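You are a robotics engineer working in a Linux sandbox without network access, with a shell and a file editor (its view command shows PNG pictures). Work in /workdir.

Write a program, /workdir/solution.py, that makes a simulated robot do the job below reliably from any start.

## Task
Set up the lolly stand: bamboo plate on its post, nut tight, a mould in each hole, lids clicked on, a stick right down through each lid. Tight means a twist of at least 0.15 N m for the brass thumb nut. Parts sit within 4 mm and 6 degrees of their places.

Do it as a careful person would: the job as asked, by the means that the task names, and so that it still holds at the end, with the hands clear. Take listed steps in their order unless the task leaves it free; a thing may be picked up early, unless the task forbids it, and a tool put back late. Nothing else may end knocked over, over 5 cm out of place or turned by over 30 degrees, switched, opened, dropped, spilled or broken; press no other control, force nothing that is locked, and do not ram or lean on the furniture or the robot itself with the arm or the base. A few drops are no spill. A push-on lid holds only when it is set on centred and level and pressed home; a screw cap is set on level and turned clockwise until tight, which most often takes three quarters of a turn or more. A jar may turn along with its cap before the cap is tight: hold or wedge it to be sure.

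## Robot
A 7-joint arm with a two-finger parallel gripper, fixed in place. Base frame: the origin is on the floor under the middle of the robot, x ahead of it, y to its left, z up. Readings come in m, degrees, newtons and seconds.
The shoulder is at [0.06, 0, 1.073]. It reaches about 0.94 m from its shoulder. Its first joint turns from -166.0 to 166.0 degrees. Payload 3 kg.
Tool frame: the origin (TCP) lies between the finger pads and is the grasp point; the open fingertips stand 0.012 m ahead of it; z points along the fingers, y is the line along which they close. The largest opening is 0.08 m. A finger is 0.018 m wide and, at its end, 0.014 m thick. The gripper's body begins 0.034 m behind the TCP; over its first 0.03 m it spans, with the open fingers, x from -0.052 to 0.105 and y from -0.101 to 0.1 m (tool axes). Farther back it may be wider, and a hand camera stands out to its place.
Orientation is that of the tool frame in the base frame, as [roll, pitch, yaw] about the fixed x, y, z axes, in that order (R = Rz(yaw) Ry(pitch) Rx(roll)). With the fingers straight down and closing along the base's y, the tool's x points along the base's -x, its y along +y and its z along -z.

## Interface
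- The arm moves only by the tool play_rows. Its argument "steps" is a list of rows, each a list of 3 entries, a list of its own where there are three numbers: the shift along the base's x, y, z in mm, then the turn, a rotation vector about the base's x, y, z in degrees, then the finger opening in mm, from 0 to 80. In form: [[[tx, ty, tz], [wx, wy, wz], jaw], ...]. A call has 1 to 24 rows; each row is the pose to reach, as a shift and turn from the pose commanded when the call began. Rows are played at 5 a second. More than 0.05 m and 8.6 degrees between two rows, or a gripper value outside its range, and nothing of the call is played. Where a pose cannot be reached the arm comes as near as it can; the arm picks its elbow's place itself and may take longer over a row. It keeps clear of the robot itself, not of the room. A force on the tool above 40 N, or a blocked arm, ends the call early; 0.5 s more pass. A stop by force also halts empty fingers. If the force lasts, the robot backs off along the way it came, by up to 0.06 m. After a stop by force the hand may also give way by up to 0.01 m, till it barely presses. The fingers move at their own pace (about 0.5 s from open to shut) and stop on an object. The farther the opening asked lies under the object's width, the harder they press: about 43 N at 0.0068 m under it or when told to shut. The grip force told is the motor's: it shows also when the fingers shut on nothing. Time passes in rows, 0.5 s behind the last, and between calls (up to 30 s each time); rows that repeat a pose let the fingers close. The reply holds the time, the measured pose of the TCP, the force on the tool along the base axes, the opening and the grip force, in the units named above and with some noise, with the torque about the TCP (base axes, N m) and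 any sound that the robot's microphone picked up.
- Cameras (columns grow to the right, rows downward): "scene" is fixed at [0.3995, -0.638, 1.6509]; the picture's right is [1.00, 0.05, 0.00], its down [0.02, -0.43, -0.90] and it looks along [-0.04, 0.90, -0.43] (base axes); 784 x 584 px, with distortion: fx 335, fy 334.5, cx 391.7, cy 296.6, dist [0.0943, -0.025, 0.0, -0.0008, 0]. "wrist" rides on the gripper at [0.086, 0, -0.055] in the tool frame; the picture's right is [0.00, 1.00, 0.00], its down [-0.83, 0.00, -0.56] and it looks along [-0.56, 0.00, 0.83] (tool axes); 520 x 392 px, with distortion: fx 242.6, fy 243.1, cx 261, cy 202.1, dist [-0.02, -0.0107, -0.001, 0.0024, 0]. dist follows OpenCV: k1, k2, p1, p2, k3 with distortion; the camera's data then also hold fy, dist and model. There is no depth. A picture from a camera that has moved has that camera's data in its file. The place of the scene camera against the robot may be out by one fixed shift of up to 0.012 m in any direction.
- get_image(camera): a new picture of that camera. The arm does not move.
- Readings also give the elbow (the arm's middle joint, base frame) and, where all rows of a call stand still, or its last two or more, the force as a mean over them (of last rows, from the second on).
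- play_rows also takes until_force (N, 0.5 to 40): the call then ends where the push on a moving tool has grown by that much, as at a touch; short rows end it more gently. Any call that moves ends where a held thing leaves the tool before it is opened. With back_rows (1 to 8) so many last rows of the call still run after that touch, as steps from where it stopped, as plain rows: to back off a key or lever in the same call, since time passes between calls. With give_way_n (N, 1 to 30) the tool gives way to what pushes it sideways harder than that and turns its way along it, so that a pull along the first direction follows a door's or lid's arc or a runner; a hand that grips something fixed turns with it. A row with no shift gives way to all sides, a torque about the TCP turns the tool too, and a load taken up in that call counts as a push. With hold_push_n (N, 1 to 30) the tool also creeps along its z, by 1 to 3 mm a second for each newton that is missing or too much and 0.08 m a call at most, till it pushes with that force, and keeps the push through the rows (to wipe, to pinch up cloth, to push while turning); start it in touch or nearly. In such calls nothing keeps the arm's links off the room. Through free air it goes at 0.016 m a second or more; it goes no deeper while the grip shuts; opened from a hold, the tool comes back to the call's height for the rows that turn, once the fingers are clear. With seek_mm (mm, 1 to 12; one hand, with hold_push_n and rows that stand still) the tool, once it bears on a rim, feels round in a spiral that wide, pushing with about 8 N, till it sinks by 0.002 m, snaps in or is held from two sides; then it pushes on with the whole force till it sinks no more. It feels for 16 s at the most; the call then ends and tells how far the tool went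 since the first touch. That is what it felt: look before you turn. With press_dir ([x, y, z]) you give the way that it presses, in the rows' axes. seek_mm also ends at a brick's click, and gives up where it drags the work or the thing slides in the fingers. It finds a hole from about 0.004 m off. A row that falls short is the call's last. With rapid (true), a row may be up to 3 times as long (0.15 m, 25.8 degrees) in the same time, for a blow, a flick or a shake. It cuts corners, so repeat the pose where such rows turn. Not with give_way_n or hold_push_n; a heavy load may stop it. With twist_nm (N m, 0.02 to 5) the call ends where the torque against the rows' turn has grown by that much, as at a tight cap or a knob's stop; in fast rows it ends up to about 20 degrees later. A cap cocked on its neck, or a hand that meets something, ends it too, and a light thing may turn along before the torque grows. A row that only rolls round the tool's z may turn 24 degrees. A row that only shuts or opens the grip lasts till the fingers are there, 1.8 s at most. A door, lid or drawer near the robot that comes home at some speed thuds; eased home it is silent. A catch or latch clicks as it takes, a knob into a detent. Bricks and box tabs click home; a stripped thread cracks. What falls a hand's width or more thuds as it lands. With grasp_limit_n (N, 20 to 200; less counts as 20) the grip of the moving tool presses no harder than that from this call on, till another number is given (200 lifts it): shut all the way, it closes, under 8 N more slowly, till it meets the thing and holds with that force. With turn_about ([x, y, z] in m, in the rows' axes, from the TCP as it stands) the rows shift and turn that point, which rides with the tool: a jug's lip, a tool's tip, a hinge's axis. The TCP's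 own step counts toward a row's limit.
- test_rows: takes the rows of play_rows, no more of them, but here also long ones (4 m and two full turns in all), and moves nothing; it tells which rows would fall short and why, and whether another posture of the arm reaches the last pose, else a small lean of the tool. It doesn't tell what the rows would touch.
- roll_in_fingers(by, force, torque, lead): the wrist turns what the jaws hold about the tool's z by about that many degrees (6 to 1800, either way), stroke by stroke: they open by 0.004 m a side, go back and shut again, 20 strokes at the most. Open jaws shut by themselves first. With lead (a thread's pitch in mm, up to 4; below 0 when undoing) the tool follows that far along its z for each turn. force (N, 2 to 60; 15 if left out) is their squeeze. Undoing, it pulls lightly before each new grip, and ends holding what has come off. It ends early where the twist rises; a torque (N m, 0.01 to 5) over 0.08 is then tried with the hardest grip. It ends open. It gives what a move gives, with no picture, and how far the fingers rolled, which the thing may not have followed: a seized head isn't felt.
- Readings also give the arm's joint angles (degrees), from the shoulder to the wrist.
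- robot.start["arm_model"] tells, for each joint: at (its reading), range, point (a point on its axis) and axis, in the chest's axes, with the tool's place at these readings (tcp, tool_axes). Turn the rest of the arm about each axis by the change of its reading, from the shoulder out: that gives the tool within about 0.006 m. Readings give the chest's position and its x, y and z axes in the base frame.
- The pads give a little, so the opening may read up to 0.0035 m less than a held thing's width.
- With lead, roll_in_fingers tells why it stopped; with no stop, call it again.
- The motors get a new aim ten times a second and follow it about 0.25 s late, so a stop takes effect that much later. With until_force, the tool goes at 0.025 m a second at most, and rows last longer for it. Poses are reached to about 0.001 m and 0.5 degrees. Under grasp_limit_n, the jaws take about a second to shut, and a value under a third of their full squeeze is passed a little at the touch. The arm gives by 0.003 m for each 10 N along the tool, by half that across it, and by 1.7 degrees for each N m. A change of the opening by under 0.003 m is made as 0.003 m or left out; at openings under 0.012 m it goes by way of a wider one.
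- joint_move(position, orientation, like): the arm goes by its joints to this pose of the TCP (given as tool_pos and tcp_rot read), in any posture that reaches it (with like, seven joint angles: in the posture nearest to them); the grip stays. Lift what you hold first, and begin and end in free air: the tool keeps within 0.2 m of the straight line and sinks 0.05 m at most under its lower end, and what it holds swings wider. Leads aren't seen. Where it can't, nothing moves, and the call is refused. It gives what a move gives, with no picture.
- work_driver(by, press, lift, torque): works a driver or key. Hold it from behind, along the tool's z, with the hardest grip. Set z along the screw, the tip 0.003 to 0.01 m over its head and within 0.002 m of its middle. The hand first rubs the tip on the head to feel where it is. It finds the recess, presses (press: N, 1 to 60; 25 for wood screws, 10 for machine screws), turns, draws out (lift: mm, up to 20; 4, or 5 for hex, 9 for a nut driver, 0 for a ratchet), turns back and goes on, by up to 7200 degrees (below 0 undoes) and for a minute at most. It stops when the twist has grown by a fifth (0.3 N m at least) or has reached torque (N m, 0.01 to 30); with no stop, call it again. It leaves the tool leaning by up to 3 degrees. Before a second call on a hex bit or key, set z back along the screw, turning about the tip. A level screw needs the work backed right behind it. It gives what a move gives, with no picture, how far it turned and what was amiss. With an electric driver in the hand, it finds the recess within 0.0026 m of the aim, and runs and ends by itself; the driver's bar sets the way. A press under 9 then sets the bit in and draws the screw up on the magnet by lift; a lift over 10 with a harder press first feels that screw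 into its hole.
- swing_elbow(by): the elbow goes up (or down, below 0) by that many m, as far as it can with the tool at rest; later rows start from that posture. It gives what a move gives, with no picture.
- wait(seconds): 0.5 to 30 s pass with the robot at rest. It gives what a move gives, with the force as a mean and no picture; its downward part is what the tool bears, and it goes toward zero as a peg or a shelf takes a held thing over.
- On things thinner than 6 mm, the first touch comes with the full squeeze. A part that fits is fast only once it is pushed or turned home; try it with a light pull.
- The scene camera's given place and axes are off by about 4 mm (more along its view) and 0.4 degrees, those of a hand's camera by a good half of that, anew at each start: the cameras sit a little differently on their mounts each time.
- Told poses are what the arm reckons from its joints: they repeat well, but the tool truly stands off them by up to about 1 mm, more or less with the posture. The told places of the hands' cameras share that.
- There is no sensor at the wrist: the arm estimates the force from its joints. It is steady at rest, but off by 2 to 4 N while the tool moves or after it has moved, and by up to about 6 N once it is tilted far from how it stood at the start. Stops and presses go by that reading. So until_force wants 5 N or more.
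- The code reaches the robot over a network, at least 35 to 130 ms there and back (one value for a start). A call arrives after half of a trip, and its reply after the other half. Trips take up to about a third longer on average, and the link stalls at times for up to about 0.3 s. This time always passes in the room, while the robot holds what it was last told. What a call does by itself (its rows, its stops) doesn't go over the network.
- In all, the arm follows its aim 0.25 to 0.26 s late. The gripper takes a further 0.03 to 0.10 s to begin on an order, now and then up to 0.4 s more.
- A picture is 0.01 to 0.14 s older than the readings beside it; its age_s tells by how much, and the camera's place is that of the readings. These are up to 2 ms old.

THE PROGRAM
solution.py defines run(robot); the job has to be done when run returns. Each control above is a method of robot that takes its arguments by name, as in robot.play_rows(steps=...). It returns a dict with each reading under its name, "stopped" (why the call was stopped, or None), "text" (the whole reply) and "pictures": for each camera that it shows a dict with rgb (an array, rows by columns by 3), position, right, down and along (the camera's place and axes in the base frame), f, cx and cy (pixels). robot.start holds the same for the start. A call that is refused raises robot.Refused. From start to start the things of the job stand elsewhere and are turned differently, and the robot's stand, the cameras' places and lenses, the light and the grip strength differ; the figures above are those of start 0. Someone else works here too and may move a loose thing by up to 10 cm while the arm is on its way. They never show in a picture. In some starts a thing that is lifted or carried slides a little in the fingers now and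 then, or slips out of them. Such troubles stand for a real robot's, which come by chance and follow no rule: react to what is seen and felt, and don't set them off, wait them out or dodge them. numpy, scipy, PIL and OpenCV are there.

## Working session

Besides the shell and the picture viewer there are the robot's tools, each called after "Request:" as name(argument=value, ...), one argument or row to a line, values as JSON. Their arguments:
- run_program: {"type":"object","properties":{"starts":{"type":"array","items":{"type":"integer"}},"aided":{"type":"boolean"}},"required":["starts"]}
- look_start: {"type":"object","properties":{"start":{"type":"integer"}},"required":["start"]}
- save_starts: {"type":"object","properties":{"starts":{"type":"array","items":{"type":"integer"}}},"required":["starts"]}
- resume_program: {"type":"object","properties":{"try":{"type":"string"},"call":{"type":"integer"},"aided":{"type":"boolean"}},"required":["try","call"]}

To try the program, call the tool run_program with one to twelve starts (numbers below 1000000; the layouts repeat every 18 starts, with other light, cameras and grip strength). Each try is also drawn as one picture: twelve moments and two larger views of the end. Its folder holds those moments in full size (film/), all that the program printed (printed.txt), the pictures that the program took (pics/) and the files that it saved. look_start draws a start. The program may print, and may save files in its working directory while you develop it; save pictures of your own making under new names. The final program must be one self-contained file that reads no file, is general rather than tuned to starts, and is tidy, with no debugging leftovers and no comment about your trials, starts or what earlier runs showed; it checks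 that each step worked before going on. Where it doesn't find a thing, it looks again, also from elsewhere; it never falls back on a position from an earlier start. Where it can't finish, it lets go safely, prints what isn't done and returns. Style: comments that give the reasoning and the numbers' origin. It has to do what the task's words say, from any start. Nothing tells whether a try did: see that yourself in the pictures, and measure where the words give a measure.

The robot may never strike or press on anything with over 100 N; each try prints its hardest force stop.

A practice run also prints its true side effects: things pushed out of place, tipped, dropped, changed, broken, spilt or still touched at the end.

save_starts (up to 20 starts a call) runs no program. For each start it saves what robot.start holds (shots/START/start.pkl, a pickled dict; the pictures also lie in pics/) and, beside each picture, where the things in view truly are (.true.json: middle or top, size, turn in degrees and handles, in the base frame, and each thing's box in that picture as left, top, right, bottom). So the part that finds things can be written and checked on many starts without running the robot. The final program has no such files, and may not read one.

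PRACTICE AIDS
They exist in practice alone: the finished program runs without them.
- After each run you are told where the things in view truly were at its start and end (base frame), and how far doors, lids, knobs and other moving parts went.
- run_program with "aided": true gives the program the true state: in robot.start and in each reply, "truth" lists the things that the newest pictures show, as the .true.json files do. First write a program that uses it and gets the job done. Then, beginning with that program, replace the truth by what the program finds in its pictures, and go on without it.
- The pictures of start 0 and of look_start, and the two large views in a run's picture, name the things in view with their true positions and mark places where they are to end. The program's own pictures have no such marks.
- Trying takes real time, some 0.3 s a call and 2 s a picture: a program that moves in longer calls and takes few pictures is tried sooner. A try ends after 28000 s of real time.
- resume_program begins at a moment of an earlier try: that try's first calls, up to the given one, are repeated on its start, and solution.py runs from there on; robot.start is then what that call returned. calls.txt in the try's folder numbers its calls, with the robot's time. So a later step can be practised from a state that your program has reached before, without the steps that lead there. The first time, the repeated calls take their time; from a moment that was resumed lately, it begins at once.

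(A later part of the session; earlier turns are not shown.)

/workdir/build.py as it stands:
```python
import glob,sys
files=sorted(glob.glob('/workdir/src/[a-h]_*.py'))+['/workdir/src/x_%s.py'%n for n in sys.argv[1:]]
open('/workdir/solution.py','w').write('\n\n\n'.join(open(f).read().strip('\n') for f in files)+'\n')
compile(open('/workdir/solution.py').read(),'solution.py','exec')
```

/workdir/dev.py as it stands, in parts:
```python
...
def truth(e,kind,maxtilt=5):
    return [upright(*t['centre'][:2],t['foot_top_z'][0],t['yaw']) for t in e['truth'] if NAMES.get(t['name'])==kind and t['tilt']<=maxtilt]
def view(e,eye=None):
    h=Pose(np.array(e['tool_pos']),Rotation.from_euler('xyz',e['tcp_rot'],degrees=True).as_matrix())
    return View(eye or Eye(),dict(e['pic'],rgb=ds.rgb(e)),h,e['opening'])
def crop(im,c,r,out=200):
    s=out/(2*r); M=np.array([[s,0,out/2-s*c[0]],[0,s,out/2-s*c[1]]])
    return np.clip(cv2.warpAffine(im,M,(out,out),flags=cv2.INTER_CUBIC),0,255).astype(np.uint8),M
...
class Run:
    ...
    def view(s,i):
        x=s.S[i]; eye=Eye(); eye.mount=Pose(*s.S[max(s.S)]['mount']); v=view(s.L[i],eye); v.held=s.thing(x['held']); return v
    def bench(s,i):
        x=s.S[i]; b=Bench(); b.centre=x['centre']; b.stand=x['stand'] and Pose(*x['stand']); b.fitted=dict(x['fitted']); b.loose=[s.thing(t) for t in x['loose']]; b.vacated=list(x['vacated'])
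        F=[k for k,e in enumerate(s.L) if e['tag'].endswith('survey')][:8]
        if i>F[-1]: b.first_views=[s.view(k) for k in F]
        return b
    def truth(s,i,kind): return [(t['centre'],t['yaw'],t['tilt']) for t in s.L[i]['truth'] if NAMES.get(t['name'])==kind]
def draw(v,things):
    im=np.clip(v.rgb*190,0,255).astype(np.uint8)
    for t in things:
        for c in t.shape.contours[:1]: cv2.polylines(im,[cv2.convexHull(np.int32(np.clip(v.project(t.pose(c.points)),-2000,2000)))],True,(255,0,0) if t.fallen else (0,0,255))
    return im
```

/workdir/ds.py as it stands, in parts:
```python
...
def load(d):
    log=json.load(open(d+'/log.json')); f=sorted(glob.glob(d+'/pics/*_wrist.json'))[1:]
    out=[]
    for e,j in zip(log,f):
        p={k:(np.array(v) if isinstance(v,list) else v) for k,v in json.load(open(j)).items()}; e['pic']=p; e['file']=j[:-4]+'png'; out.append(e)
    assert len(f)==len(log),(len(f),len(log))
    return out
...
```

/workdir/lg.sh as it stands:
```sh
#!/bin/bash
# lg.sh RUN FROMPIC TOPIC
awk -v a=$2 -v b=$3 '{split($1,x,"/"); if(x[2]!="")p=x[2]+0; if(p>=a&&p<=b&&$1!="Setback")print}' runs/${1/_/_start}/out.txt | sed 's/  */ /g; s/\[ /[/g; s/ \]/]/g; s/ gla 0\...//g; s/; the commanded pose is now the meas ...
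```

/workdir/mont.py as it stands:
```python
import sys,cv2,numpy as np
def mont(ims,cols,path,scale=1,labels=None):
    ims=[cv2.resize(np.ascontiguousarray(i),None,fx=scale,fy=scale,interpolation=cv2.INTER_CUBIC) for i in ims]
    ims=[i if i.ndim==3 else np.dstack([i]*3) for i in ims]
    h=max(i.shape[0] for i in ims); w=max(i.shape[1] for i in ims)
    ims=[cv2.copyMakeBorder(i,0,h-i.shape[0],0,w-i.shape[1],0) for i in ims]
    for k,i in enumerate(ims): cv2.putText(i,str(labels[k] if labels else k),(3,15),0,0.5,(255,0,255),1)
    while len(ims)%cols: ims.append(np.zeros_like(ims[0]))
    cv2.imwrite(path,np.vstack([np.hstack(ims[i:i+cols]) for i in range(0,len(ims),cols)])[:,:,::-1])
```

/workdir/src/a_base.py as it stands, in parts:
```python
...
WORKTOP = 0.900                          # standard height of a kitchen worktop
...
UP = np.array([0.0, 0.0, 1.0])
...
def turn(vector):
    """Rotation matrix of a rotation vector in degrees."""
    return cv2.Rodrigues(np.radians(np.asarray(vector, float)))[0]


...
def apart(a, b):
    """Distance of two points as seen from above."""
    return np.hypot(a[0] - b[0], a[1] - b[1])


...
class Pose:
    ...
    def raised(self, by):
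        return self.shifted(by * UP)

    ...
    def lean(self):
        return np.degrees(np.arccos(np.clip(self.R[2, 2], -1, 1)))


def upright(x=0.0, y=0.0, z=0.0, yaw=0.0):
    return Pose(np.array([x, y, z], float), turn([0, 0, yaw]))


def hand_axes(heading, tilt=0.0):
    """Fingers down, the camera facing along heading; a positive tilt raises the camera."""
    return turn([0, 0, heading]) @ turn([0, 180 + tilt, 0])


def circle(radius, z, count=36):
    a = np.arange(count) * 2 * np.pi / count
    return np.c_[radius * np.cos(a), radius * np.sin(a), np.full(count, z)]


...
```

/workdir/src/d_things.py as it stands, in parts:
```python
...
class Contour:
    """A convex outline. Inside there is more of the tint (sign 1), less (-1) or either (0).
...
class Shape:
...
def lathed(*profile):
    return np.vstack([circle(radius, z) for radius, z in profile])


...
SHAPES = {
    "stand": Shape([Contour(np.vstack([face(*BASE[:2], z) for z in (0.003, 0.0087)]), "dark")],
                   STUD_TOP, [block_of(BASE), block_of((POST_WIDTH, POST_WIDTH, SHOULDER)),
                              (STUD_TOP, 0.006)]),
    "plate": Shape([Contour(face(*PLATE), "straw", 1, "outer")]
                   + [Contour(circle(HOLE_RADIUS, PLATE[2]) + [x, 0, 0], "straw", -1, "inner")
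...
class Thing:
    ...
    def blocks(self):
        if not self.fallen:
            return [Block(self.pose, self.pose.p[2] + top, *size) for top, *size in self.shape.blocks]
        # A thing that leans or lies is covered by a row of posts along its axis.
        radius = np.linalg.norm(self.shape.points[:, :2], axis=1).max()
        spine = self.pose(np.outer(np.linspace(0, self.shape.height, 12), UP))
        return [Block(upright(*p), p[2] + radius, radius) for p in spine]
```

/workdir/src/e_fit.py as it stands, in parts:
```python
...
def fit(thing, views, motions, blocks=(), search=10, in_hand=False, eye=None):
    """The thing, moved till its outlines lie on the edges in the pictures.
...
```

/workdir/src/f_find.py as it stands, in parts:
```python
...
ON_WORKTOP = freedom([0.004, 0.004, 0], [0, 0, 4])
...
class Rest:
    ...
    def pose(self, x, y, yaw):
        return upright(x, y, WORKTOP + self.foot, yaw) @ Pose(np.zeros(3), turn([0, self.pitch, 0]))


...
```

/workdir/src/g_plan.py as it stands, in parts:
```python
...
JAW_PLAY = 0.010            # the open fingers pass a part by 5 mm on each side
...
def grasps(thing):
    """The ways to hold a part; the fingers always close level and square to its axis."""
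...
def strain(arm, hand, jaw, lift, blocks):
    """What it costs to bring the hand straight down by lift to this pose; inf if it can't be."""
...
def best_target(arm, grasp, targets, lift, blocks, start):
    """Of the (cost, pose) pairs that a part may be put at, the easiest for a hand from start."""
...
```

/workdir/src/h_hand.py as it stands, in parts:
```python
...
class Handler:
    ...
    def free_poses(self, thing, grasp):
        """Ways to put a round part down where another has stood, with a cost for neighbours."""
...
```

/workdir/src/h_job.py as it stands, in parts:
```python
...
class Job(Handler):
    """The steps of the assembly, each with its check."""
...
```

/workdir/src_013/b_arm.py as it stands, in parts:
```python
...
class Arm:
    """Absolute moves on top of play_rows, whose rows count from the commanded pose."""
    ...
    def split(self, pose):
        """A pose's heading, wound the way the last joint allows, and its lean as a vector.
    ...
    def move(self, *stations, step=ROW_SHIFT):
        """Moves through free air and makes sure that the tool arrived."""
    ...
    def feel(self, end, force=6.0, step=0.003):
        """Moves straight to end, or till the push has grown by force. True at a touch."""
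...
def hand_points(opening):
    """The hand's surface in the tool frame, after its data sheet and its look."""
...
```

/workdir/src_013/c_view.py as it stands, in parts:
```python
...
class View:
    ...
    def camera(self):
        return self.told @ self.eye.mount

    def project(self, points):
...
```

```bash
cd /workdir && for r in 0 4; do echo "== $r"; ./lg.sh 014_$r 0 999 "sighted|follow_load|measured (stand|plate)|calib|ended early|push|lower" | sed -E 's/ (rac|lid|sti|mou|nut|pla) 0\.[0-9]+( |$)/ /g; s/ (rac|lid|sti|mou|nut|pla) 0\.[0-9]+( |$)/ /g; s/ yaw [-0-9.]+//; s/ cpu=[0-9]+//' | head -75 | cut -c1-110; done
```

```text
== 0
30/13 survey lid 0.79 mou 0.87 sti 0.76 
30/13 choose plate [426.2 413.5 904.] head 131 lean [0. 0. 0.] at [-45. 0. 13.8]
37/15 close_on dz -0.0 open 52.8
50/20 secure DONE True ('plate', 0.0) t=88
50/20 choose nut [302.2 427.8 907.5] head 130 lean [0. 0. 0.] at [0. 0. 13.8]
54/22 measured moved [-0.1 0.4 0.] -70.1 lean 0.0 ERR [-0.9 0.2 0.5] tilt 0
54/22 choose nut [302.1 428.2 907.5] head 130 lean [0. 0. 0.] at [0. 0. 13.8]
58/24 measured moved [0.2 -0.1 0.] 0.8 lean 0.0 ERR [-0.7 0.1 0.5] tilt 0
61/24 close_on dz 0.4 open 25.9
 ! DROP nut row 2 of 5
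83/34 survey lid 0.93 mou 0.87 sti 0.75 
 ! the nut NOT THERE (last fit nut 0.12)
87/36 choose nut [447.7 439.3 907.5] head 50 lean [-0. -10. 0.] at [0. 0. 15.3]
91/38 measured moved [-1. -0.8 0.] -1.8 lean 0.0 ERR [-1.3 -1.5 0.5] tilt 180
94/38 close_on dz -0.4 open 25.8
103/42 feel_in SEEK [-0.6 -1.4 -0.4]
110/44 measured moved [0.1 -1.2 -1.3] -0.2 lean 1.5 ERR [-1.2 -0.6 -0.8] tilt 180
110/44 choose mould [379.7 614.1 939.] head 43 lean [0. 0. 0.] at [0. 0. 69.5]
114/46 measured mould 0.88 moved [0.1 0. 0.] -2.9 lean 0.0 ERR [-0.2 0.1 0.] tilt 0
117/46 close_on dz -0.2 open 34.4
 ! DROP mould row 4 of 13
137/55 survey lid 0.94 mou 0.82 mouF90@0 0.64 sti 0.56
 ! the mould NOT THERE (last fit mould 0.13)
143/57 choose mould [249.4 513.2 939.] head 50 lean [0. 0. 0.] at [0. 0. 69.5]
147/59 measured mould 0.84 moved [-0.3 -0.2 0.] -0.2 lean 0.0 ERR [-0.8 -0. 0.] tilt 0
150/59 close_on dz -0.4 open 33.5
164/65 measured mould 0.89 moved [0.4 0.6 -0.4] 0.4 lean 1.0 ERR [-0.2 -0.6 -0.4] tilt 0
164/65 secure DONE True ('mould', -0.093) t=258
164/65 choose mould [273.5 660.6 939.] head 42 lean [0. 0. 0.] at [0. 0. 69.5]
168/67 measured mould 0.88 moved [-0.3 0.2 0.] -1.0 lean 0.0 ERR [-0.8 -0.3 0.] tilt 0
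171/67 close_on dz 0.2 open 34.2
 ! DROP mould row 12 of 13
191/76 survey lid 0.94 mouF90@0 0.71 mouF78@-3 0.54 sti 0.68
 ! the mould NOT THERE (last fit mould 0.11)
195/78 choose mould [407.2 693.8 939.] head 49 lean [0. -10. 0.] at [0. 0. 69.5]
199/80 measured mould 0.89 moved [-0.2 0.2 0.] 0.9 lean 0.0 ERR [-1. -0. 0.] tilt 0
202/80 close_on dz -0.1 open 34.4
216/86 measured mould 0.89 moved [-0.5 -0.1 -0.2] -1.3 lean 1.0 ERR [-1. -0.5 -0.2] tilt 0
216/86 secure DONE True ('mould', -0.042) t=337
216/86 choose mould [423.7 394.3 919.] head -33 lean [0. -8.1 0.] at [-4.7 0. 69.7]
220/88 measured mould 0.68 moved [-0.8 -9.8 -1.6] 175.8 lean 90.0 ERR [-2.1 1.5 0.4] tilt 90
220/88 choose None
220/88 choose None
 ! no loose mould can be seen and gripped (last fit mould 0.68)
237/96 survey lid 0.93 mouF90@0 0.80 mouF90@0 0.59 sti 0.66
 ! the mould NOT THERE (last fit mould 0.06)
241/98 choose None
241/98 choose None
 ! no loose mould can be seen and gripped (last fit mould 0.06)
258/106 survey lid 0.94 mouF90@0 0.77 mouF90@0 0.73 sti 0.56
 ! the mould NOT THERE (last fit mould 0.07)
262/108 choose None
262/108 choose None
 ! no loose mould can be seen and gripped (last fit mould 0.07)
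280/116 survey lid 0.94 mouF90@0 0.71 mouF90@0 0.67 sti 0.70
 ! the mould NOT THERE (last fit mould 0.12)
284/118 choose None
284/118 choose None
 ! no loose mould can be seen and gripped (last fit mould 0.12)
 ! a mould could not be fitted (last fit mould 0.12)
285/118 choose None
285/118 choose None
 ! no loose mould can be seen and gripped (last fit mould 0.12)
302/126 survey lid 0.92 mouF90@0 0.79 mouF90@0 0.65 sti 0.67
 ! the mould NOT THERE (last fit mould 0.12)
306/128 choose None
306/128 choose None
 ! no loose mould can be seen and gripped (last fit mould 0.12)
323/136 survey lid 0.94 mouF90@0 0.76 mouF90@0 0.74 sti 0.55
 ! the mould NOT THERE (last fit mould 0.07)
327/138 choose None
327/138 choose None
 ! no loose mould can be seen and gripped (last fit mould 0.07)
344/146 survey lid 0.94 mouF90@0 0.74 mouF90@0 0.69 sti 0.68
 ! the mould NOT THERE (last fit mould 0.11)
== 4
30/13 survey lid 0.81 mou 0.87 sti 0.74 
30/13 choose plate [258.1 421.7 904.] head 132 lean [0. 0. 0.] at [0. 0. 13.8]
37/15 close_on dz 0.3 open 53.3
45/18 feel_in SEEK [-0.4 -0.6 0.6]
51/20 secure DONE True ('plate', 0.0) t=88
51/20 choose nut [129.8 545. 907.5] head 80 lean [0. 0. 0.] at [0. 0. 13.8]
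55/22 measured moved [-0. 0.3 0.] -101.2 lean 0.0 ERR [-0.2 0.4 0.5] tilt 0
55/22 choose nut [129.8 545.4 907.5] head 78 lean [0. 0. 0.] at [0. 0. 13.8]
59/24 measured moved [0.2 -0.1 0.] 0.8 lean 0.0 ERR [-0. 0.3 0.5] tilt 0
62/24 close_on dz -0.3 open 26.4
 ! DROP nut row 4 of 8
82/33 survey lid 0.91 mou 0.85 sti 0.65 
 ! the nut NOT THERE (last fit nut 0.16)
86/35 choose nut [201.6 539.4 907.5] head 30 lean [0. -10. 0.] at [0. 0. 15.3]
90/37 measured moved [0.1 -0.2 0.] -135.6 lean 0.0 ERR [-0.3 0.2 0.5] tilt 0
90/37 choose nut [201.7 539.2 907.5] head 34 lean [0. -10. 0.] at [0. 0. 15.3]
94/39 measured moved [0.1 0.2 0.] 0.5 lean 0.0 ERR [-0.2 0.4 0.5] tilt 0
97/39 close_on dz -0.3 open 25.9
108/44 feel_in SEEK [-3. -2.5 7.6]
115/46 measured moved [-0.6 -0.2 6.5] 2.0 lean 2.2 ERR [-0.5 -0.4 1.] tilt 0
115/46 choose mould [106.5 701.8 939.] head 38 lean [0. 0. 0.] at [0. 0. 69.5]
119/48 measured mould 0.86 moved [0.1 -0.2 0.] -0.3 lean 0.0 ERR [-0.4 0.6 0.] tilt 0
122/48 close_on dz 0.2 open 34.1
 ! DROP mould row 1 of 15
142/57 survey lid 0.94 mou 0.85 sti 0.49 
 ! the mould NOT THERE (last fit mould 0.11)
146/59 choose mould [77.2 622. 939.] head 31 lean [0. 0. 0.] at [0. 0. 69.5]
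150/61 measured mould 0.86 moved [-0.2 -0.1 0.] -0.6 lean 0.0 ERR [-0.1 -0.2 0.] tilt 0
153/61 close_on dz -0.2 open 33.6
167/67 measured mould 0.88 moved [-0.1 0.7 0.] 2.0 lean 0.9 ERR [0.4 0.3 0.] tilt 0
167/67 secure DONE True ('mould', -0.093) t=263
167/67 choose mould [106.6 701.4 939.] head 31 lean [0. 0. 0.] at [0. 0. 69.5]
171/69 measured mould 0.87 moved [-0.3 -0.1 0.] 0.1 lean 0.0 ERR [0.3 0.3 0.] tilt 0
174/69 close_on dz -0.1 open 34.6
 ! DROP mould row 6 of 13
194/78 survey lid 0.91 sti 0.73 
 ! the mould NOT THERE (last fit mould 0.12)
198/80 choose mould [182.8 723.1 939.] head 37 lean [0. 0. 0.] at [0. 0. 69.5]
202/82 measured mould 0.83 moved [0.1 0.3 0.] 0.5 lean 0.0 ERR [-0.2 0.4 0.] tilt 0
205/82 close_on dz -0.1 open 34.6
219/88 measured mould 0.93 moved [-0.1 -1. 0.1] 0.6 lean 0.8 ERR [0. 0.1 0.1] tilt 0
219/88 secure DONE True ('mould', -0.042) t=341
219/88 choose mould [400.3 778.8 939.] head 82 lean [0. -20. 0.] at [0. 0. 69.5]
223/90 measured mould 0.85 moved [-0.6 -0.1 0.] 0.3 lean 0.0 ERR [-0.3 -0.3 0.] tilt 0
226/90 close_on dz 0.4 open 33.6
 ! DROP mould row 3 of 6
 ! the stand is not to be seen (last fit glass 0.53)
 ! the stand is not to be seen (last fit glass 0.24)
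 ! the stand is not to be seen (last fit glass 0.37)
 ! a mould could not be fitted (last fit glass 0.37)
286/117 choose mould [218.2 661.3 917.4] head 228 lean [0. -15. 0.] at [-4.8 0. 69.3]
291/119 measured mould 0.85 moved [-0.8 -0.5 0.] -0.4 lean 90.0 ERR [-0.6 -0.2 0.4] tilt 90
294/119 close_on dz -0.0 open 33.4
299/120 put_down PUT lean 0 hand [-0. 75. 0.]
299/120 choose mould [106.3 701.3 939.] head 215 lean [0. 0. 0.] at [0. 0. 69.5]
303/122 measured mould 0.80 moved [0.5 -0.1 0.] 1.1 lean 0.0 ERR [-0.2 0.3 0.] tilt 0
306/122 close_on dz -0.3 open 34.1
 ! DROP mould row 4 of 5
 ! the stand is not to be seen (last fit glass 0.31)
 ! the stand is not to be seen (last fit glass 0.37)
 ! the stand is not to be seen (last fit glass 0.31)
 ! a mould could not be fitted (last fit glass 0.31)
364/148 choose lid [439.7 234.6 911.] head 40 lean [0. 0. 0.] at [0. 0. 13.8]
368/150 measured moved [0.2 0.5 0.] -2.7 lean 0.0 ERR [-0.1 0. 0.] tilt 0
371/150 close_on dz -0.2 open 40.8
376/153 measured mould 0.85 moved [-1.2 4.2 0.] -0.4 lean 0.0 ERR [-1.1 1.1 0.] tilt 2
 ! DROP lid row 2 of 6
 ! the stand is not to be seen (last fit glass 0.42)
 ! the stand is not to be seen (last fit glass 0.43)
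 ! the stand is not to be seen (last fit glass 0.29)
 ! a lid could not be fitted (last fit glass 0.29)
431/177 choose lid [383.8 311.5 911.] head 46 lean [0. 0. 0.] at [0. 0. 13.8]
435/179 measured moved [-0. 0.1 0.] -0.7 lean 0.0 ERR [-0.2 -0.3 0.] tilt 0
438/179 close_on dz -0.0 open 40.3
 ! DROP lid row 13 of 14
```

```bash
cd /workdir && python - <<'E'
from dev import *
ims=[];lab=[]
for d in ['014_0','014_4','014_7','014_8']:
    R=Run(d); S=[i for i,e in enumerate(R.L) if e['tag'].endswith('survey')]
    for i in (S[-7],S[-3]):
        v=R.view(i); b=R.bench(min(S[-1]+1,len(R.L)-1)); ims.append(draw(v,[t for t in b.loose if t.kind!='glass'])); lab.append('%s %d'%(d,i))
mont(ims[::2],2,'v/m.png',1.2,lab[::2])
E
```

```text
(no output)
```

View /workdir/v/m.png

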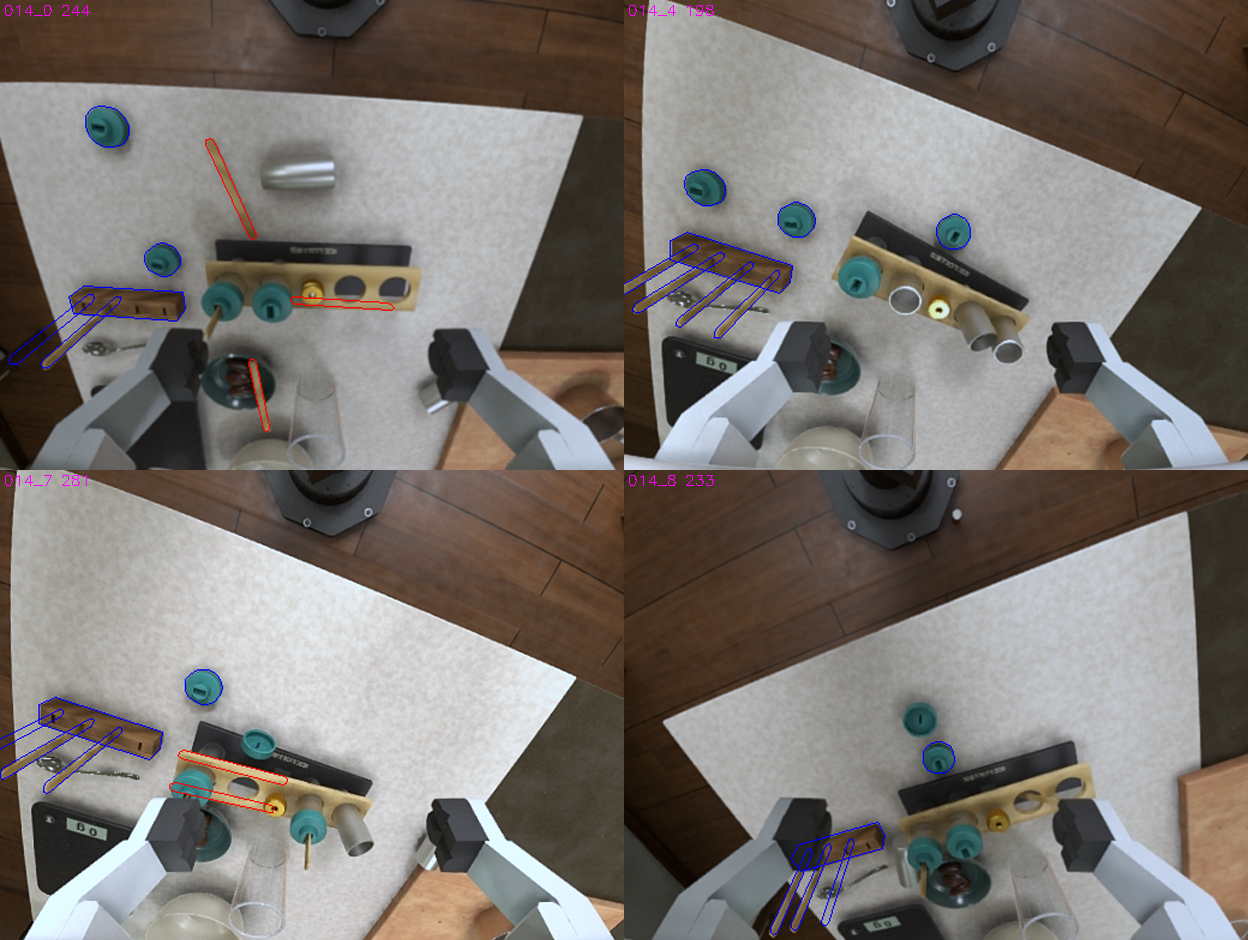

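```bash
cd /workdir && cat > lq.sh <<'E'
#!/bin/bash
# lq.sh RUN FROM TO : only what concerns recoveries
./lg.sh $1 ${2:-0} ${3:-999} "sighted|follow_load ERR|measured (stand|plate)|calib|ended early|push|NOT THERE \(last fit [a-z]+ 0\.[012]|lean [0-3]\.[0-9] ERR .* tilt [0-3]$|lower [a-z]+ -?[0-3]\.|choose .*at \[0\. 0\. [0-9.]+\]|close_on dz -?0\.[0-9] open ([2345][0-9]|[12])\.|could not be" | sed -E '/survey/s/ (rac|lid|sti|mou|nut|pla) 0\.[0-9]+//g; s/ yaw [-0-9.]+//; s/ t=[0-9]+ cpu=[0-9]+//; s/^[0-9]+\///; s/ \(last fit.* ([0-9.]+)\)/ \1/; s/secure DONE True/OK/; s/ can be seen and gripped//' | uniq | cut -c1-120
E
chmod +x lq.sh; sed -i 's/ | cut -c1-150$/ | cut -c1-400/' lg.sh; ./lq.sh 014_0 150; echo; ./lq.sh 014_7 ; echo; ./lq.sh 014_8
```

```text
 ! DROP lid row 8 of 15
159 survey
169 OK ('lid', -0.093)
 ! DROP lid row 2 of 16
180 survey
190 OK ('lid', -0.042)
 ! DROP stick row 7 of 8
200 survey stiF90@0 0.95
202 choose stick [696.3 371. 966.5] head 45 lean [-1.4 -9.5 0.] at [-0. 0. 116.5]
209 OK ('stick', -0.093)
 ! DROP stick row 10 of 13
219 survey stiF90@0 0.94 stiF98@19 0.91
221 choose stick [685. 582.9 928.3] head 56 lean [0. -7.7 0.] at [-0. -5. 115.]
223 measured stick 0.94 moved [0.9 0.7 0.1] 0.2 lean 98.3 ERR [-0.1 -0.3 1.5] tilt 99
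 ! the hand met something on its way to the stick 0.94
231 survey stiF90@0 0.94 stiF98@18 0.92
233 choose stick [428.1 438.7 905.] head 165 lean [0. 45. 0.] at [12. 0. 118.5]
235 measured stick 0.93 moved [-0.9 0.3 0.] 153.9 lean 90.0 ERR [-0.9 -0. 0.] tilt 90
237 follow_load SLID ERR [0.8 1.5 -1.6] tilt 0
238 follow_load SLID ERR [2.6 3.2 -4.7] tilt 0
239 follow_load SLID ERR [3.9 4.7 -6.5] tilt 0
240 follow_load SLID ERR [5.7 6.3 -8.5] tilt 0
240 lower stick 79.5 [-0.2, 1.4, -0.2]
240 lower stick 69.9 [1.2, 0.4, -0.7]
240 feel_in SEEK [-2.3 -2.4 69.9]
250 survey stiF90@0 0.98 stiF98@18 0.92 stiF78@40 0.60
252 choose stick [497.9 348.7 901.5] head 68 lean [0. 0. 0.] at [-0. 12.3 115.]
254 measured stick 0.94 moved [-0. 0.7 0.] 0.1 lean 90.0 ERR [-0.2 0.4 0.5] tilt 90
254 close_on dz -1.6 open 8.7
 ! the lid NOT THERE 0.47
256 put_down PUT lean 90 hand [0. 0. 0.]
Not done: mould, mould, lid, lid, stick, stick, stick

13 survey
20 OK ('plate', 0.0)
 ! DROP nut row 6 of 9
39 survey
54 follow_load SLID ERR [-2.2 -2.6 2.5] tilt 0
54 put_down PUT lean 0 hand [0. -5. 0.]
 ! the seat cannot be reached with this grip 0.96
62 survey
72 lower nut 10.3 [1.0, -1.0, -0.1]
72 feel_in SEEK [0.1 -1.4 5.8]
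 ! DROP mould row 1 of 14
85 survey
95 OK ('mould', -0.093)
 ! DROP mould row 4 of 6
108 survey mouF90@0 0.86
 ! the mould NOT THERE 0.36
 ! the arm fell short of its aim 0.72
123 survey mouF90@0 0.83
 ! the arm fell short of its aim 0.72
125 choose None
 ! no loose mould 0.72
133 survey mouF90@0 0.83
 ! DROP mould row 3 of 5
147 survey mouF90@0 0.83 mouF0@10 0.80
149 measured mould 0.85 moved [1.8 -1. 1.2] 1.2 lean 7.5 ERR [0.6 -0.9 -0.8] tilt 11
151 measured mould 0.65 moved [2.3 -3.4 2.4] 0.8 lean 2.3 ERR [1.1 -3.4 0.4] tilt 11
151 press PRESS
153 measured mould 0.85 moved [2. -0.8 0.8] 0.4 lean 7.2 ERR [0.8 -0.7 -1.2] tilt 11
153 secure DONE False ('mould', 0.042)
 ! it does not go home 0.85
161 survey mouF90@0 0.84 mouF0@10 0.64
163 measured mould 0.67 moved [-1.2 -0.1 0.9] -84.0 lean 3.2 ERR [0.3 -3. -1.1] tilt 11
165 measured mould 0.91 moved [-2. 3.5 1.6] -95.7 lean 11.2 ERR [-1.7 0.5 0.5] tilt 11
165 choose mould [330.3 582.5 951.5] head 134 lean [0. -1.2 0.] at [-0.9 0. 72.9]
167 measured mould 0.88 moved [0.3 0.1 -0.3] 2.3 lean 10.6 ERR [-1.3 0.5 0.1] tilt 11
168 put_down PUT lean 0 hand [-0. 10. 0.]
178 OK ('mould', 0.042)
178 choose None
 ! no loose mould 0.91
186 survey mouF90@0 0.86
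188 choose None
 ! no loose mould 0.12
196 survey mouF90@0 0.82 mouF0@10 0.55
200 measured mould 0.79 moved [-1.1 1.6 2.7] -178.7 lean 12.3 ERR [-0.1 0.6 0.7] tilt 13
200 choose mould [389.9 520.6 951.7] head 135 lean [0. 2.7 0.] at [-1.3 -0. 72.8]
202 measured mould 0.94 moved [-0.7 0.2 -0.4] 6.5 lean 13.3 ERR [-0.8 0.8 0.3] tilt 13
202 choose mould [389.2 520.8 951.3] head 142 lean [0. 1.7 0.] at [-1.3 0. 72.8]
204 measured mould 0.94 moved [-0.3 -0.2 0.1] -0.7 lean 13.6 ERR [-1.1 0.7 0.4] tilt 13
205 put_down PUT lean 0 hand [0. 15. 0.]
 ! DROP mould row 2 of 6
 ! the stand is not to be seen 0.46
 ! DROP lid row 15 of 16
 ! the stand is not to be seen 0.36
237 survey lidF90@0 0.84
247 OK ('lid', -0.093)
 ! DROP lid row 3 of 14
258 survey lidF99@0 0.92
268 OK ('lid', 0.042)
268 choose stick [493.6 433.3 966.5] head 45 lean [-0.7 -0.2 0.] at [-0. -0. 116.5]
275 OK ('stick', -0.093)
 ! DROP stick row 5 of 6
287 survey stiF97@48 0.68 stiF97@50 0.62
291 OK ('stick', 0.042)
Not done: mould, mould, lid, lid, stick, stick

13 survey
20 OK ('plate', 0.0)
 ! DROP nut row 5 of 6
35 survey
 ! DROP mould row 0 of 5
51 survey mouF90@0 0.58
61 OK ('mould', -0.093)
 ! DROP mould row 9 of 11
72 survey mouF82@-2 0.51
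74 choose mould [672.2 436.8 917.2] head 210 lean [0. -2.4 0.] at [-4.9 -0. 53.9]
 ! the mould NOT THERE 0.40
84 survey mouF82@-2 0.55
94 OK ('mould', -0.042)
94 choose mould [672. 436.1 917.2] head 209 lean [0. -1.9 0.] at [-4.9 -0. 68.9]
 ! the mould NOT THERE 0.43
104 survey mouF82@-1 0.56
106 choose mould [670.9 435.5 918.] head 211 lean [0. -2.3 0.] at [-4.9 0. 53.9]
 ! the mould NOT THERE 0.38
116 survey
118 choose None
 ! no loose mould 0.08
126 survey mouF84@-2 0.54
128 choose mould [668.4 434.2 915.9] head 210 lean [0. -4. 0.] at [-4.9 0. 53.9]
 ! the mould NOT THERE 0.33
130 choose mould [668.4 434.2 915.9] head 210 lean [0. -4. 0.] at [-4.9 0. 53.9]
 ! the mould NOT THERE 0.32
140 survey mouF90@0 0.55
142 choose None
 ! no loose mould 0.09
150 survey mouF83@-1 0.52
152 choose mould [672.3 436.3 917.9] head 210 lean [0. -2.5 0.] at [-4.9 -0. 68.9]
 ! the mould NOT THERE 0.40
162 survey mouF83@-3 0.53
164 choose mould [670.2 435.3 915.6] head 212 lean [0. -3.1 0.] at [-4.9 -0. 68.9]
 ! the mould NOT THERE 0.41
 ! DROP lid row 16 of 19
177 survey lidF180@0 0.95
 ! the lid NOT THERE 0.41
189 survey lidF180@0 0.94
199 press PRESS
201 OK ('lid', -0.093)
 ! DROP lid row 15 of 16
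212 survey lidF180@0 0.97
222 OK ('lid', -0.042)
222 choose stick [635.8 360.6 966.5] head 45 lean [-1.6 0.3 0.] at [0. -0. 116.5]
229 OK ('stick', -0.093)
 ! DROP stick row 10 of 11
239 survey
241 choose stick [710.7 284.5 966.5] head 45 lean [-1.6 0.2 0.] at [0. -0. 116.5]
248 OK ('stick', -0.042)
Not done: mould, mould, lid, lid, stick, stick
```

```bash
cd /workdir && cat >> dev.py <<'E'
class Fake:
    Refused=KeyError
    def __init__(s,n): s.start=pickle.load(open('shots/%d/start.pkl'%(n%18),'rb'))
def job_at(R,i):
    j=Job(Fake(int(R.d.split('start')[1]))); j.bench=R.bench(i); j.arm.aim=R.view(i).hand; return j
E
ls shots | head -30 | tr '\n' ' '; cat > t22.py <<'E'
from dev import *
import time
for d,i,kind in [('014_8',213,'lid'),('014_7',238,'lid')]:
    R=Run(d); j=job_at(R,i); arm=j.arm
    th=[t for t in j.bench.loose if t.kind==kind and t.astray][0]; B=j.bench.blocks(but=th); print(d,th.middle,th.pose.lean)
    st={}
    for g in grasps(th):
        h=th.pose@g.hand; hd,lean=arm.split(h); c=strain(arm,h,g.width+JAW_PLAY,.05,B)
        k=round(lean[1]); 
        if c<st.get(k,(np.inf,))[0] or k not in st: st[k]=(c,g,hd,h(hand_points(g.width+JAW_PLAY))[:,2].min()-WORKTOP)
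    for k in sorted(st):
        c,g,hd,low=st[k]; P=j.free_poses(th,g)
        if P:
            b=best_target(arm,g,P,.03,B,th.pose@g.hand)
            print(k,'pick %.1f low %.1f'%(c,1000*low),len(P),'put %.1f'%b[0],sorted({(round(arm.split(p@g.hand)[1][1]),round(1000*((p@g.hand)(hand_points(g.width+JAW_PLAY))[:,2].min()-WORKTOP))) for _,p in P}))
E
OMP_NUM_THREADS=1 python t22.py; grep -n -B3 -A1 "PIC 11[3-5] " runs/014_start7/rows.txt | cut -c1-230 | tail -8;  awk '$1>=283 && $1<=287' runs/014_start7/rows.txt | cut -c1-230
```

```text
0 1 10 11 12 13 14 15 16 17 2 3 4 5 6 7 8 9 014_8 [0.43 0.35 0.91] 179.99999914622634
-60 pick inf low -59.0 72 put 0.5 [(30, 9)]
-55 pick inf low -50.0 72 put 0.5 [(35, 9)]
-50 pick inf low -40.7 72 put 0.5 [(40, 9)]
-45 pick inf low -31.1 72 put 0.5 [(45, 9)]
-40 pick inf low -21.2 72 put 0.5 [(50, 9)]
-35 pick inf low -11.1 72 put 0.5 [(55, 6)]
-30 pick inf low -1.0 72 put inf [(60, -1)]
-25 pick 0.0 low 1.8 72 put inf [(65, -7)]
-20 pick 0.0 low 2.2 72 put inf [(70, -13)]
-15 pick 0.0 low 2.8 72 put inf [(75, -19)]
-10 pick 0.0 low 3.5 72 put inf [(80, -25)]
50 pick 0.0 low 1.8 72 put inf [(-40, -14)]
55 pick inf low -1.1 72 put inf [(-35, -4)]
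60 pick inf low -7.6 72 put 0.6 [(-30, 7)]
014_7 [0.36 0.5  0.92] 90.0
35 pick inf low 9.1 72 put inf [(-40, -19)]
40 pick inf low 8.8 144 put inf [(-40, -21), (-35, -9)]
45 pick inf low 8.6 216 put 8.1 [(-40, -22), (-35, -10), (-30, 2)]
50 pick inf low 8.5 288 put 5.6 [(-40, -24), (-35, -12), (-30, 0), (-25, 5)]
55 pick inf low 5.6 360 put 5.6 [(-40, -22), (-35, -14), (-30, -1), (-25, 4), (-20, 6)]
60 pick inf low -0.8 432 put 3.1 [(-40, -21), (-35, -12), (-30, -3), (-25, 2), (-20, 4), (-15, 6)]
271-271 play _asm>fetch>pick>close_on>feel>_pl {'until_force': 8} 12 434.6 [0.084, 0.6662, 0.9693] [-180.0, -0.1, -139.6] [0.8, 0.6, 2.3] 0.06 0.0446 [82.5, 26.3, 6.3, 97.4, -3.2, 56.5, 49.5]  []
272-272 play _asm>fetch>pick>close_on>set_jaw>_pl {} 3 436.1 [0.084, 0.6662, 0.9692] [-180.0, -0.1, -139.6] [0.7, 0.5, 2.4] 0.07 0.0342 [82.5, 26.3, 6.3, 97.4, -3.2, 56.5, 49.5]  []
273:273 PIC 113 _asm>fetch>pick
274-274 play _asm>_ins>insert>two_looks>travel>move>_pl {} 13 439.5 [0.3691, 0.4542, 1.0909] [-179.9, 0.1, 163.7] [2.6, 0.7, -1.7] 0.06 0.0342 [62.4, -0.5, -6.5, 116.1, -0.2, 64.4, 72.2]  []
275:275 PIC 114 _asm>_ins>insert>two_looks
276-276 play _asm>_ins>insert>two_looks>travel>move>_pl {} 5 441.3 [0.3882, 0.5221, 1.0745] [-179.9, 0.0, 163.8] [2.1, 0.5, -1.4] 0.18 0.0342 [67.2, 12.0, -10.2, 102.7, 2.2, 65.6, 72.5]  []
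277:277 PIC 115 _asm>_ins>insert>two_looks
278-278 play _asm>_ins>insert>move>_pl {} 6 443.5 [0.3888, 0.5224, 1.0483] [179.3, 0.2, 161.7] [1.1, -3.1, 34.5] 0.15 0.0335 [66.9, 12.9, -9.8, 105.5, 2.5, 61.0, 74.5]  []
283 play _asm>survey>travel>move>_pl {} 6 450.9 [0.2543, 0.4251, 1.1695] [179.8, -12.0, -139.5] [2.0, 0.9, 0.3] 0.1 0.0335 [69.4, -9.9, -5.6, 113.4, 4.0, 87.4, 22.9]  []
284 PIC 117 _asm>survey
285 play _asm>survey>travel>move>_pl {} 6 452.9 [0.0474, 0.4669, 1.1706] [179.8, -12.1, -113.3] [3.4, 0.7, -0.5] 0.06 0.0335 [79.2, -9.9, 9.5, 113.1, 6.2, 87.9, 20.8]  []
286 PIC 118 _asm>survey
287 play _asm>survey>travel>move>_pl {} 6 455.1 [-0.0056, 0.6744, 1.1698] [-179.8, -12.1, -109.6] [2.3, 0.5, 0.9] 0.12 0.0335 [89.0, 36.6, 9.3, 49.4, -0.4, 105.2, 26.5]  []
```

```bash
cd /workdir && cat > t21.py <<'E'
from dev import *
ims=[];lab=[]
R=Run('014_0')
for i in (21,22,37,38,39,43,44,28):
    v=R.view(i); T=R.truth(i,'nut')
    if not T: continue
    p=np.array(T[0][0]); dist=np.linalg.norm(v.camera.p-p)
    ims.append(crop(v.rgb*190,v.project(p),5.5/dist,250)[0]); lab.append('%d %.2f tilt %d'%(i,dist,T[0][2]))
mont(ims,4,'v/m.png',1,lab)
E
OMP_NUM_THREADS=1 python t21.py
cat > src/x_env.py <<'E'
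def run(robot):
    a=Arm(robot); a.jaw=.04; p=np.array([.36,.30,WORKTOP])
    def H(z,t=0,b=0): return Pose(p+z*UP, hand_axes(40,t)@turn([b,0,0]))
    a.move(H(.2))
    for t,b in [(0,0),(-20,0),(-25,0),(-30,0),(-35,0),(-40,0),(-50,0),(0,15),(0,22),(0,30),(0,-22),(0,-30),(20,0),(45,0),(50,0),(55,0),(60,0),(65,0),(70,0),(80,0)]:
        if t>=20: p=np.array([.47,.28,WORKTOP]); 
        def H(z,t=0,b=0): return Pose(p+z*UP, hand_axes(40 if t<20 else -30,t)@turn([b,0,0]))
        if t<0: 
            def H(z,t=0,b=0): return Pose(p+z*UP, hand_axes(-30,t))
        z=WORKTOP-H(0,t,b)(hand_points(a.jaw))[:,2].min()
        a.move(a.aim.raised(.08),H(z+.08,t,b),H(z+.015,t,b))
        hit=a.feel(H(z-.025,t,b),6,.003)
        print(t,b,'model %.1f real %.1f'%(1000*z,1000*(a.pose.p[2]-WORKTOP)),hit,a.reading['moment'])
    a.move(a.aim.raised(.1))
E
python build.py env
```

```text
(no output)
```

View /workdir/v/m.png

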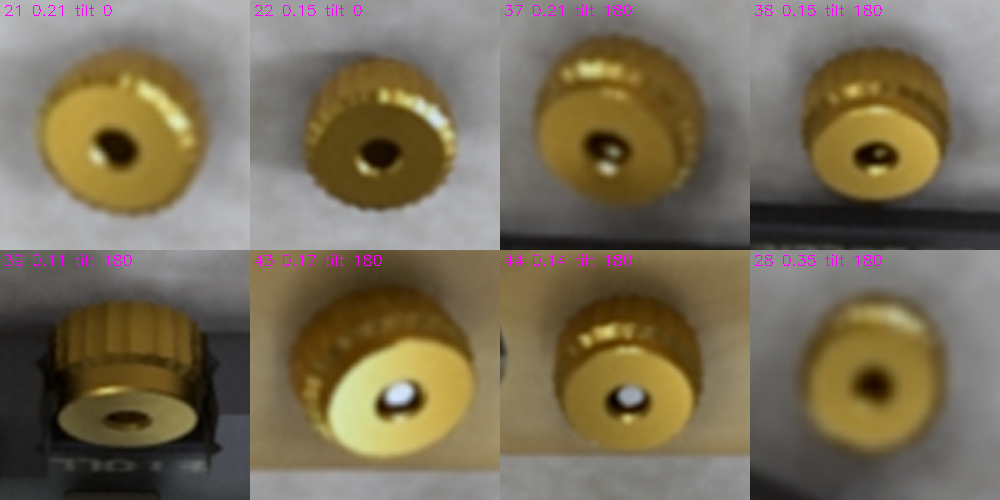

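Request:
run_program(
  starts=[0],
  aided=true,
)

```text
start 0: the program ran to its end; ended at 107 s after 42 calls; force stops 0; side effects: none; picture: runs/015_start0/film.png
truly, at the start (base frame, m): lolly stand middle [0.493, 0.485, 0.933], turned -44.0 degrees; bamboo plate middle [0.427, 0.414, 0.904], turned -49.0 degrees; lolly mould middle [0.25, 0.513, 0.939], turned -85.0 degrees; lolly stick middle [0.748, 0.32, 0.967], turned 45.0 degrees; lolly mould middle [0.274, 0.661, 0.939], turned -71.0 degrees; lolly stick middle [0.724, 0.344, 0.967], turned 45.0 degrees; lolly mould middle [0.38, 0.614, 0.939], turned -54.0 degrees; lolly stick middle [0.697, 0.371, 0.967], turned 45.0 degrees; lolly mould middle [0.408, 0.694, 0.939], turned -12.0 degrees; lolly stick middle [0.671, 0.397, 0.967], turned 45.0 degrees; brass thumb nut middle [0.303, 0.428, 0.907], turned -86.0 degrees; slotted lid middle [0.575, 0.28, 0.911], turned -50.0 degrees; slotted lid middle [0.547, 0.209, 0.911], turned -54.0 degrees; slotted lid middle [0.629, 0.349, 0.911], turned -57.0 degrees; slotted lid middle [0.643, 0.231, 0.911], turned -60.0 degrees
truly, at the end (base frame, m): lolly stand middle [0.493, 0.485, 0.933], turned -44.0 degrees; bamboo plate middle [0.427, 0.414, 0.904], turned -49.0 degrees; lolly mould middle [0.25, 0.513, 0.939], turned -85.0 degrees; lolly mould middle [0.274, 0.661, 0.939], turned -71.0 degrees; lolly mould middle [0.38, 0.614, 0.939], turned -54.0 degrees; lolly mould middle [0.408, 0.694, 0.939], turned -12.0 degrees; brass thumb nut middle [0.303, 0.428, 0.907], turned -86.0 degrees; slotted lid middle [0.575, 0.28, 0.911], turned -50.0 degrees; slotted lid middle [0.548, 0.208, 0.911], turned -54.0 degrees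; slotted lid middle [0.629, 0.349, 0.911], turned -57.0 degrees; slotted lid middle [0.643, 0.231, 0.911], turned -60.0 degrees; teaspoon middle [0.781, 0.4, 0.907], turned -37.0 degrees; drinking glass middle [0.626, 0.64, 0.955], turned -45.0 degrees
0 0 model 12.0 real -13.1 False [-0.17, 0.08, 0.12]
-20 0 model 14.5 real 14.1 True [0.01, -0.16, 0.0]
-25 0 model 14.9 real 14.6 True [-0.01, 0.1, -0.12]
-30 0 model 17.9 real 15.0 True [0.0, -0.07, -0.03]
-35 0 model 28.2 real 14.8 True [-0.15, 0.09, -0.2]
-40 0 model 38.3 real 15.1 True [-0.04, 0.04, 0.08]
-50 0 model 57.5 real 32.7 False [-0.12, -0.09, -0.21]
0 15 model 20.4 real -4.7 False [-0.09, 0.01, 0.16]
0 22 model 23.9 real 1.9 True [0.13, 0.23, 0.22]
0 30 model 27.4 real 15.7 True [-0.11, -0.09, -0.02]
0 -22 model 23.9 real -0.8 False [-0.17, 0.47, 0.27]
0 -30 model 27.4 real 2.6 False [-0.07, 0.38, 0.12]
20 0 model 14.5 real 21.6 True [0.03, 0.18, 0.04]
45 0 model 15.2 real 22.7 True [-0.01, 0.25, 0.12]
50 0 model 15.0 real 22.5 True [-0.22, 0.43, 0.12]
55 0 model 17.5 real 21.9 True [-0.2, 0.43, 0.08]
60 0 model 23.6 real 23.9 True [-0.29, 0.58, 0.2]
65 0 model 29.6 real 30.1 True [-0.19, 0.58, 0.28]
70 0 model 35.3 real 36.4 True [-0.38, 0.58, 0.1]
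80 0 model 45.8 real 49.8 True [-0.32, 0.62, 0.32]
```

```bash
cd /workdir && cat > src/x_env.py <<'E'
def run(robot):
    a=Arm(robot); a.jaw=.04; p=np.array([.09,.73,WORKTOP])
    def H(z,t=0,b=0): return Pose(p+z*UP, hand_axes(135 if t<=0 else -10,t)@turn([b,0,0]))
    a.move(H(.2))
    for t,b in [(0,0),(-30,0),(-35,0),(-40,0),(-45,0),(-50,0),(0,15),(0,25),(0,35),(0,-25),(0,-35),(45,0),(55,0),(60,0),(65,0),(70,0),(80,0)]:
        z=WORKTOP-H(0,t,b)(hand_points(a.jaw))[:,2].min()
        if t<0: H0=H; H=lambda z,t,b: Pose(p+z*UP, hand_axes(150,t))
        try:
            a.move(a.aim.raised(.13),H(z+.13,t,b),H(z+.015,t,b))
            hit=a.feel(H(z-.03,t,b),6,.003)
            print(t,b,'model %.1f real %.1f'%(1000*z,1000*(a.pose.p[2]-WORKTOP)),hit,a.reading['moment'],a.reading['tool_pos'][:2])
        except Setback as e: print(t,b,e)
        if t<0: H=H0
    a.move(a.aim.raised(.1))
E
python build.py env
cat > t23.py <<'E'
from dev import *
from scipy.optimize import minimize
cv2.setNumThreads(1)
D=[]
for d in ['014_0','014_4','014_7','014_8','013_1','013_2','013_3','013_5','013_6','013_10','013_15','013_17']:
    R=Run(d); I=[i for i,e in enumerate(R.L) if 'pick>two_looks' in e['tag']][::2]
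    for i in I:
        V=[R.view(i),R.view(i+1)]; T=[t for t in R.truth(i+1,'nut') if apart(t[0],V[1].hand.p)<.02]
        if T:
            t=Thing('nut',upright(*T[0][0][:2],WORKTOP)); D.append((d,i,V,t.reversed if T[0][2]>90 else t,R.view(i+2) if R.L[i+2]['tag'].endswith('pick') else None))
def model(rc,zc,rk,zk,rt,mark):
    c=[Contour(lathed((rk,zc),(rk,zk),(rt,.015)),'brass'),Contour(lathed((rc,0),(rc,zc)),'brass'),Contour(circle(.0033,0),'dark',1,'bottom'),Contour(circle(.0033,.015),'dark',1,'top')]
    if mark: c.append(Contour(circle(rc,0),'dark',0,'bottom'))
    SHAPES['nut']=Shape(c,.015,[(.015,.0135)])
for m in [(.011,.004,.0131,.014,.012,0),(.011,.004,.0131,.014,.012,1),(.0113,.0045,.0133,.0138,.012,0)]:
    model(*m); o=[]
    for d,i,V,t,H in D:
        a,b=fit(t,V,ON_WORKTOP,(),5),fit(t.reversed,V,ON_WORKTOP,(),5)
        s='%s%.2f/%+.2f'%('U'*int(t.fallen),a.support,a.support-b.support)
        if H: s+='/h%+.2f'%(fit(a,[H],ON_WORKTOP/8,(),2,True).support-fit(b,[H],ON_WORKTOP/8,(),2,True).support)
        o.append(s)
    print(m,' '.join(o))
E
OMP_NUM_THREADS=1 python t23.py
```

```text
(0.011, 0.004, 0.0131, 0.014, 0.012, 0) 0.89/+0.08 0.89/+0.08/h+0.14 U0.90/+0.00/h+0.02 0.89/+0.05 0.90/+0.06/h+0.14 0.90/+0.06 0.88/+0.03/h+0.01 0.90/+0.08 0.91/+0.08 0.89/+0.04 0.90/+0.06 0.90/+0.05 0.91/+0.09/h-0.04 0.91/+0.08 0.90/+0.08/h+0.13 0.89/+0.03 0.90/+0.08/h+0.12 0.84/+0.03/h+0.02 0.89/+0.04/h+0.13 0.90/+0.01/h+0.08 0.89/+0.04/h+0.14 0.89/+0.09/h+0.08
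(0.011, 0.004, 0.0131, 0.014, 0.012, 1) 0.89/+0.04 0.89/+0.05/h+0.07 U0.85/-0.05/h+0.10 0.89/+0.02 0.90/+0.01/h+0.05 0.90/+0.03 0.88/+0.01/h-0.16 0.90/+0.09 0.91/+0.03 0.89/+0.00 0.90/-0.00 0.90/+0.02 0.91/+0.02/h-0.25 0.91/+0.02 0.90/+0.03/h+0.07 0.89/-0.02 0.90/+0.04/h+0.09 0.84/+0.01/h-0.01 0.89/+0.03/h+0.04 0.90/-0.00/h+0.11 0.89/-0.00/h+0.03 0.89/+0.09/h+0.07
(0.0113, 0.0045, 0.0133, 0.0138, 0.012, 0) 0.90/+0.06 0.90/+0.06/h+0.11 U0.90/-0.01/h+0.02 0.89/+0.04 0.90/+0.06/h+0.16 0.90/+0.07 0.90/+0.04/h-0.01 0.91/+0.07 0.91/+0.07 0.90/+0.05 0.90/+0.06 0.90/+0.05 0.90/+0.08/h-0.02 0.91/+0.07 0.91/+0.08/h+0.12 0.90/+0.03 0.90/+0.07/h+0.13 0.83/-0.03/h+0.01 0.89/+0.03/h+0.10 0.89/+0.00/h+0.07 0.90/+0.03/h+0.14 0.89/+0.06/h+0.08
```

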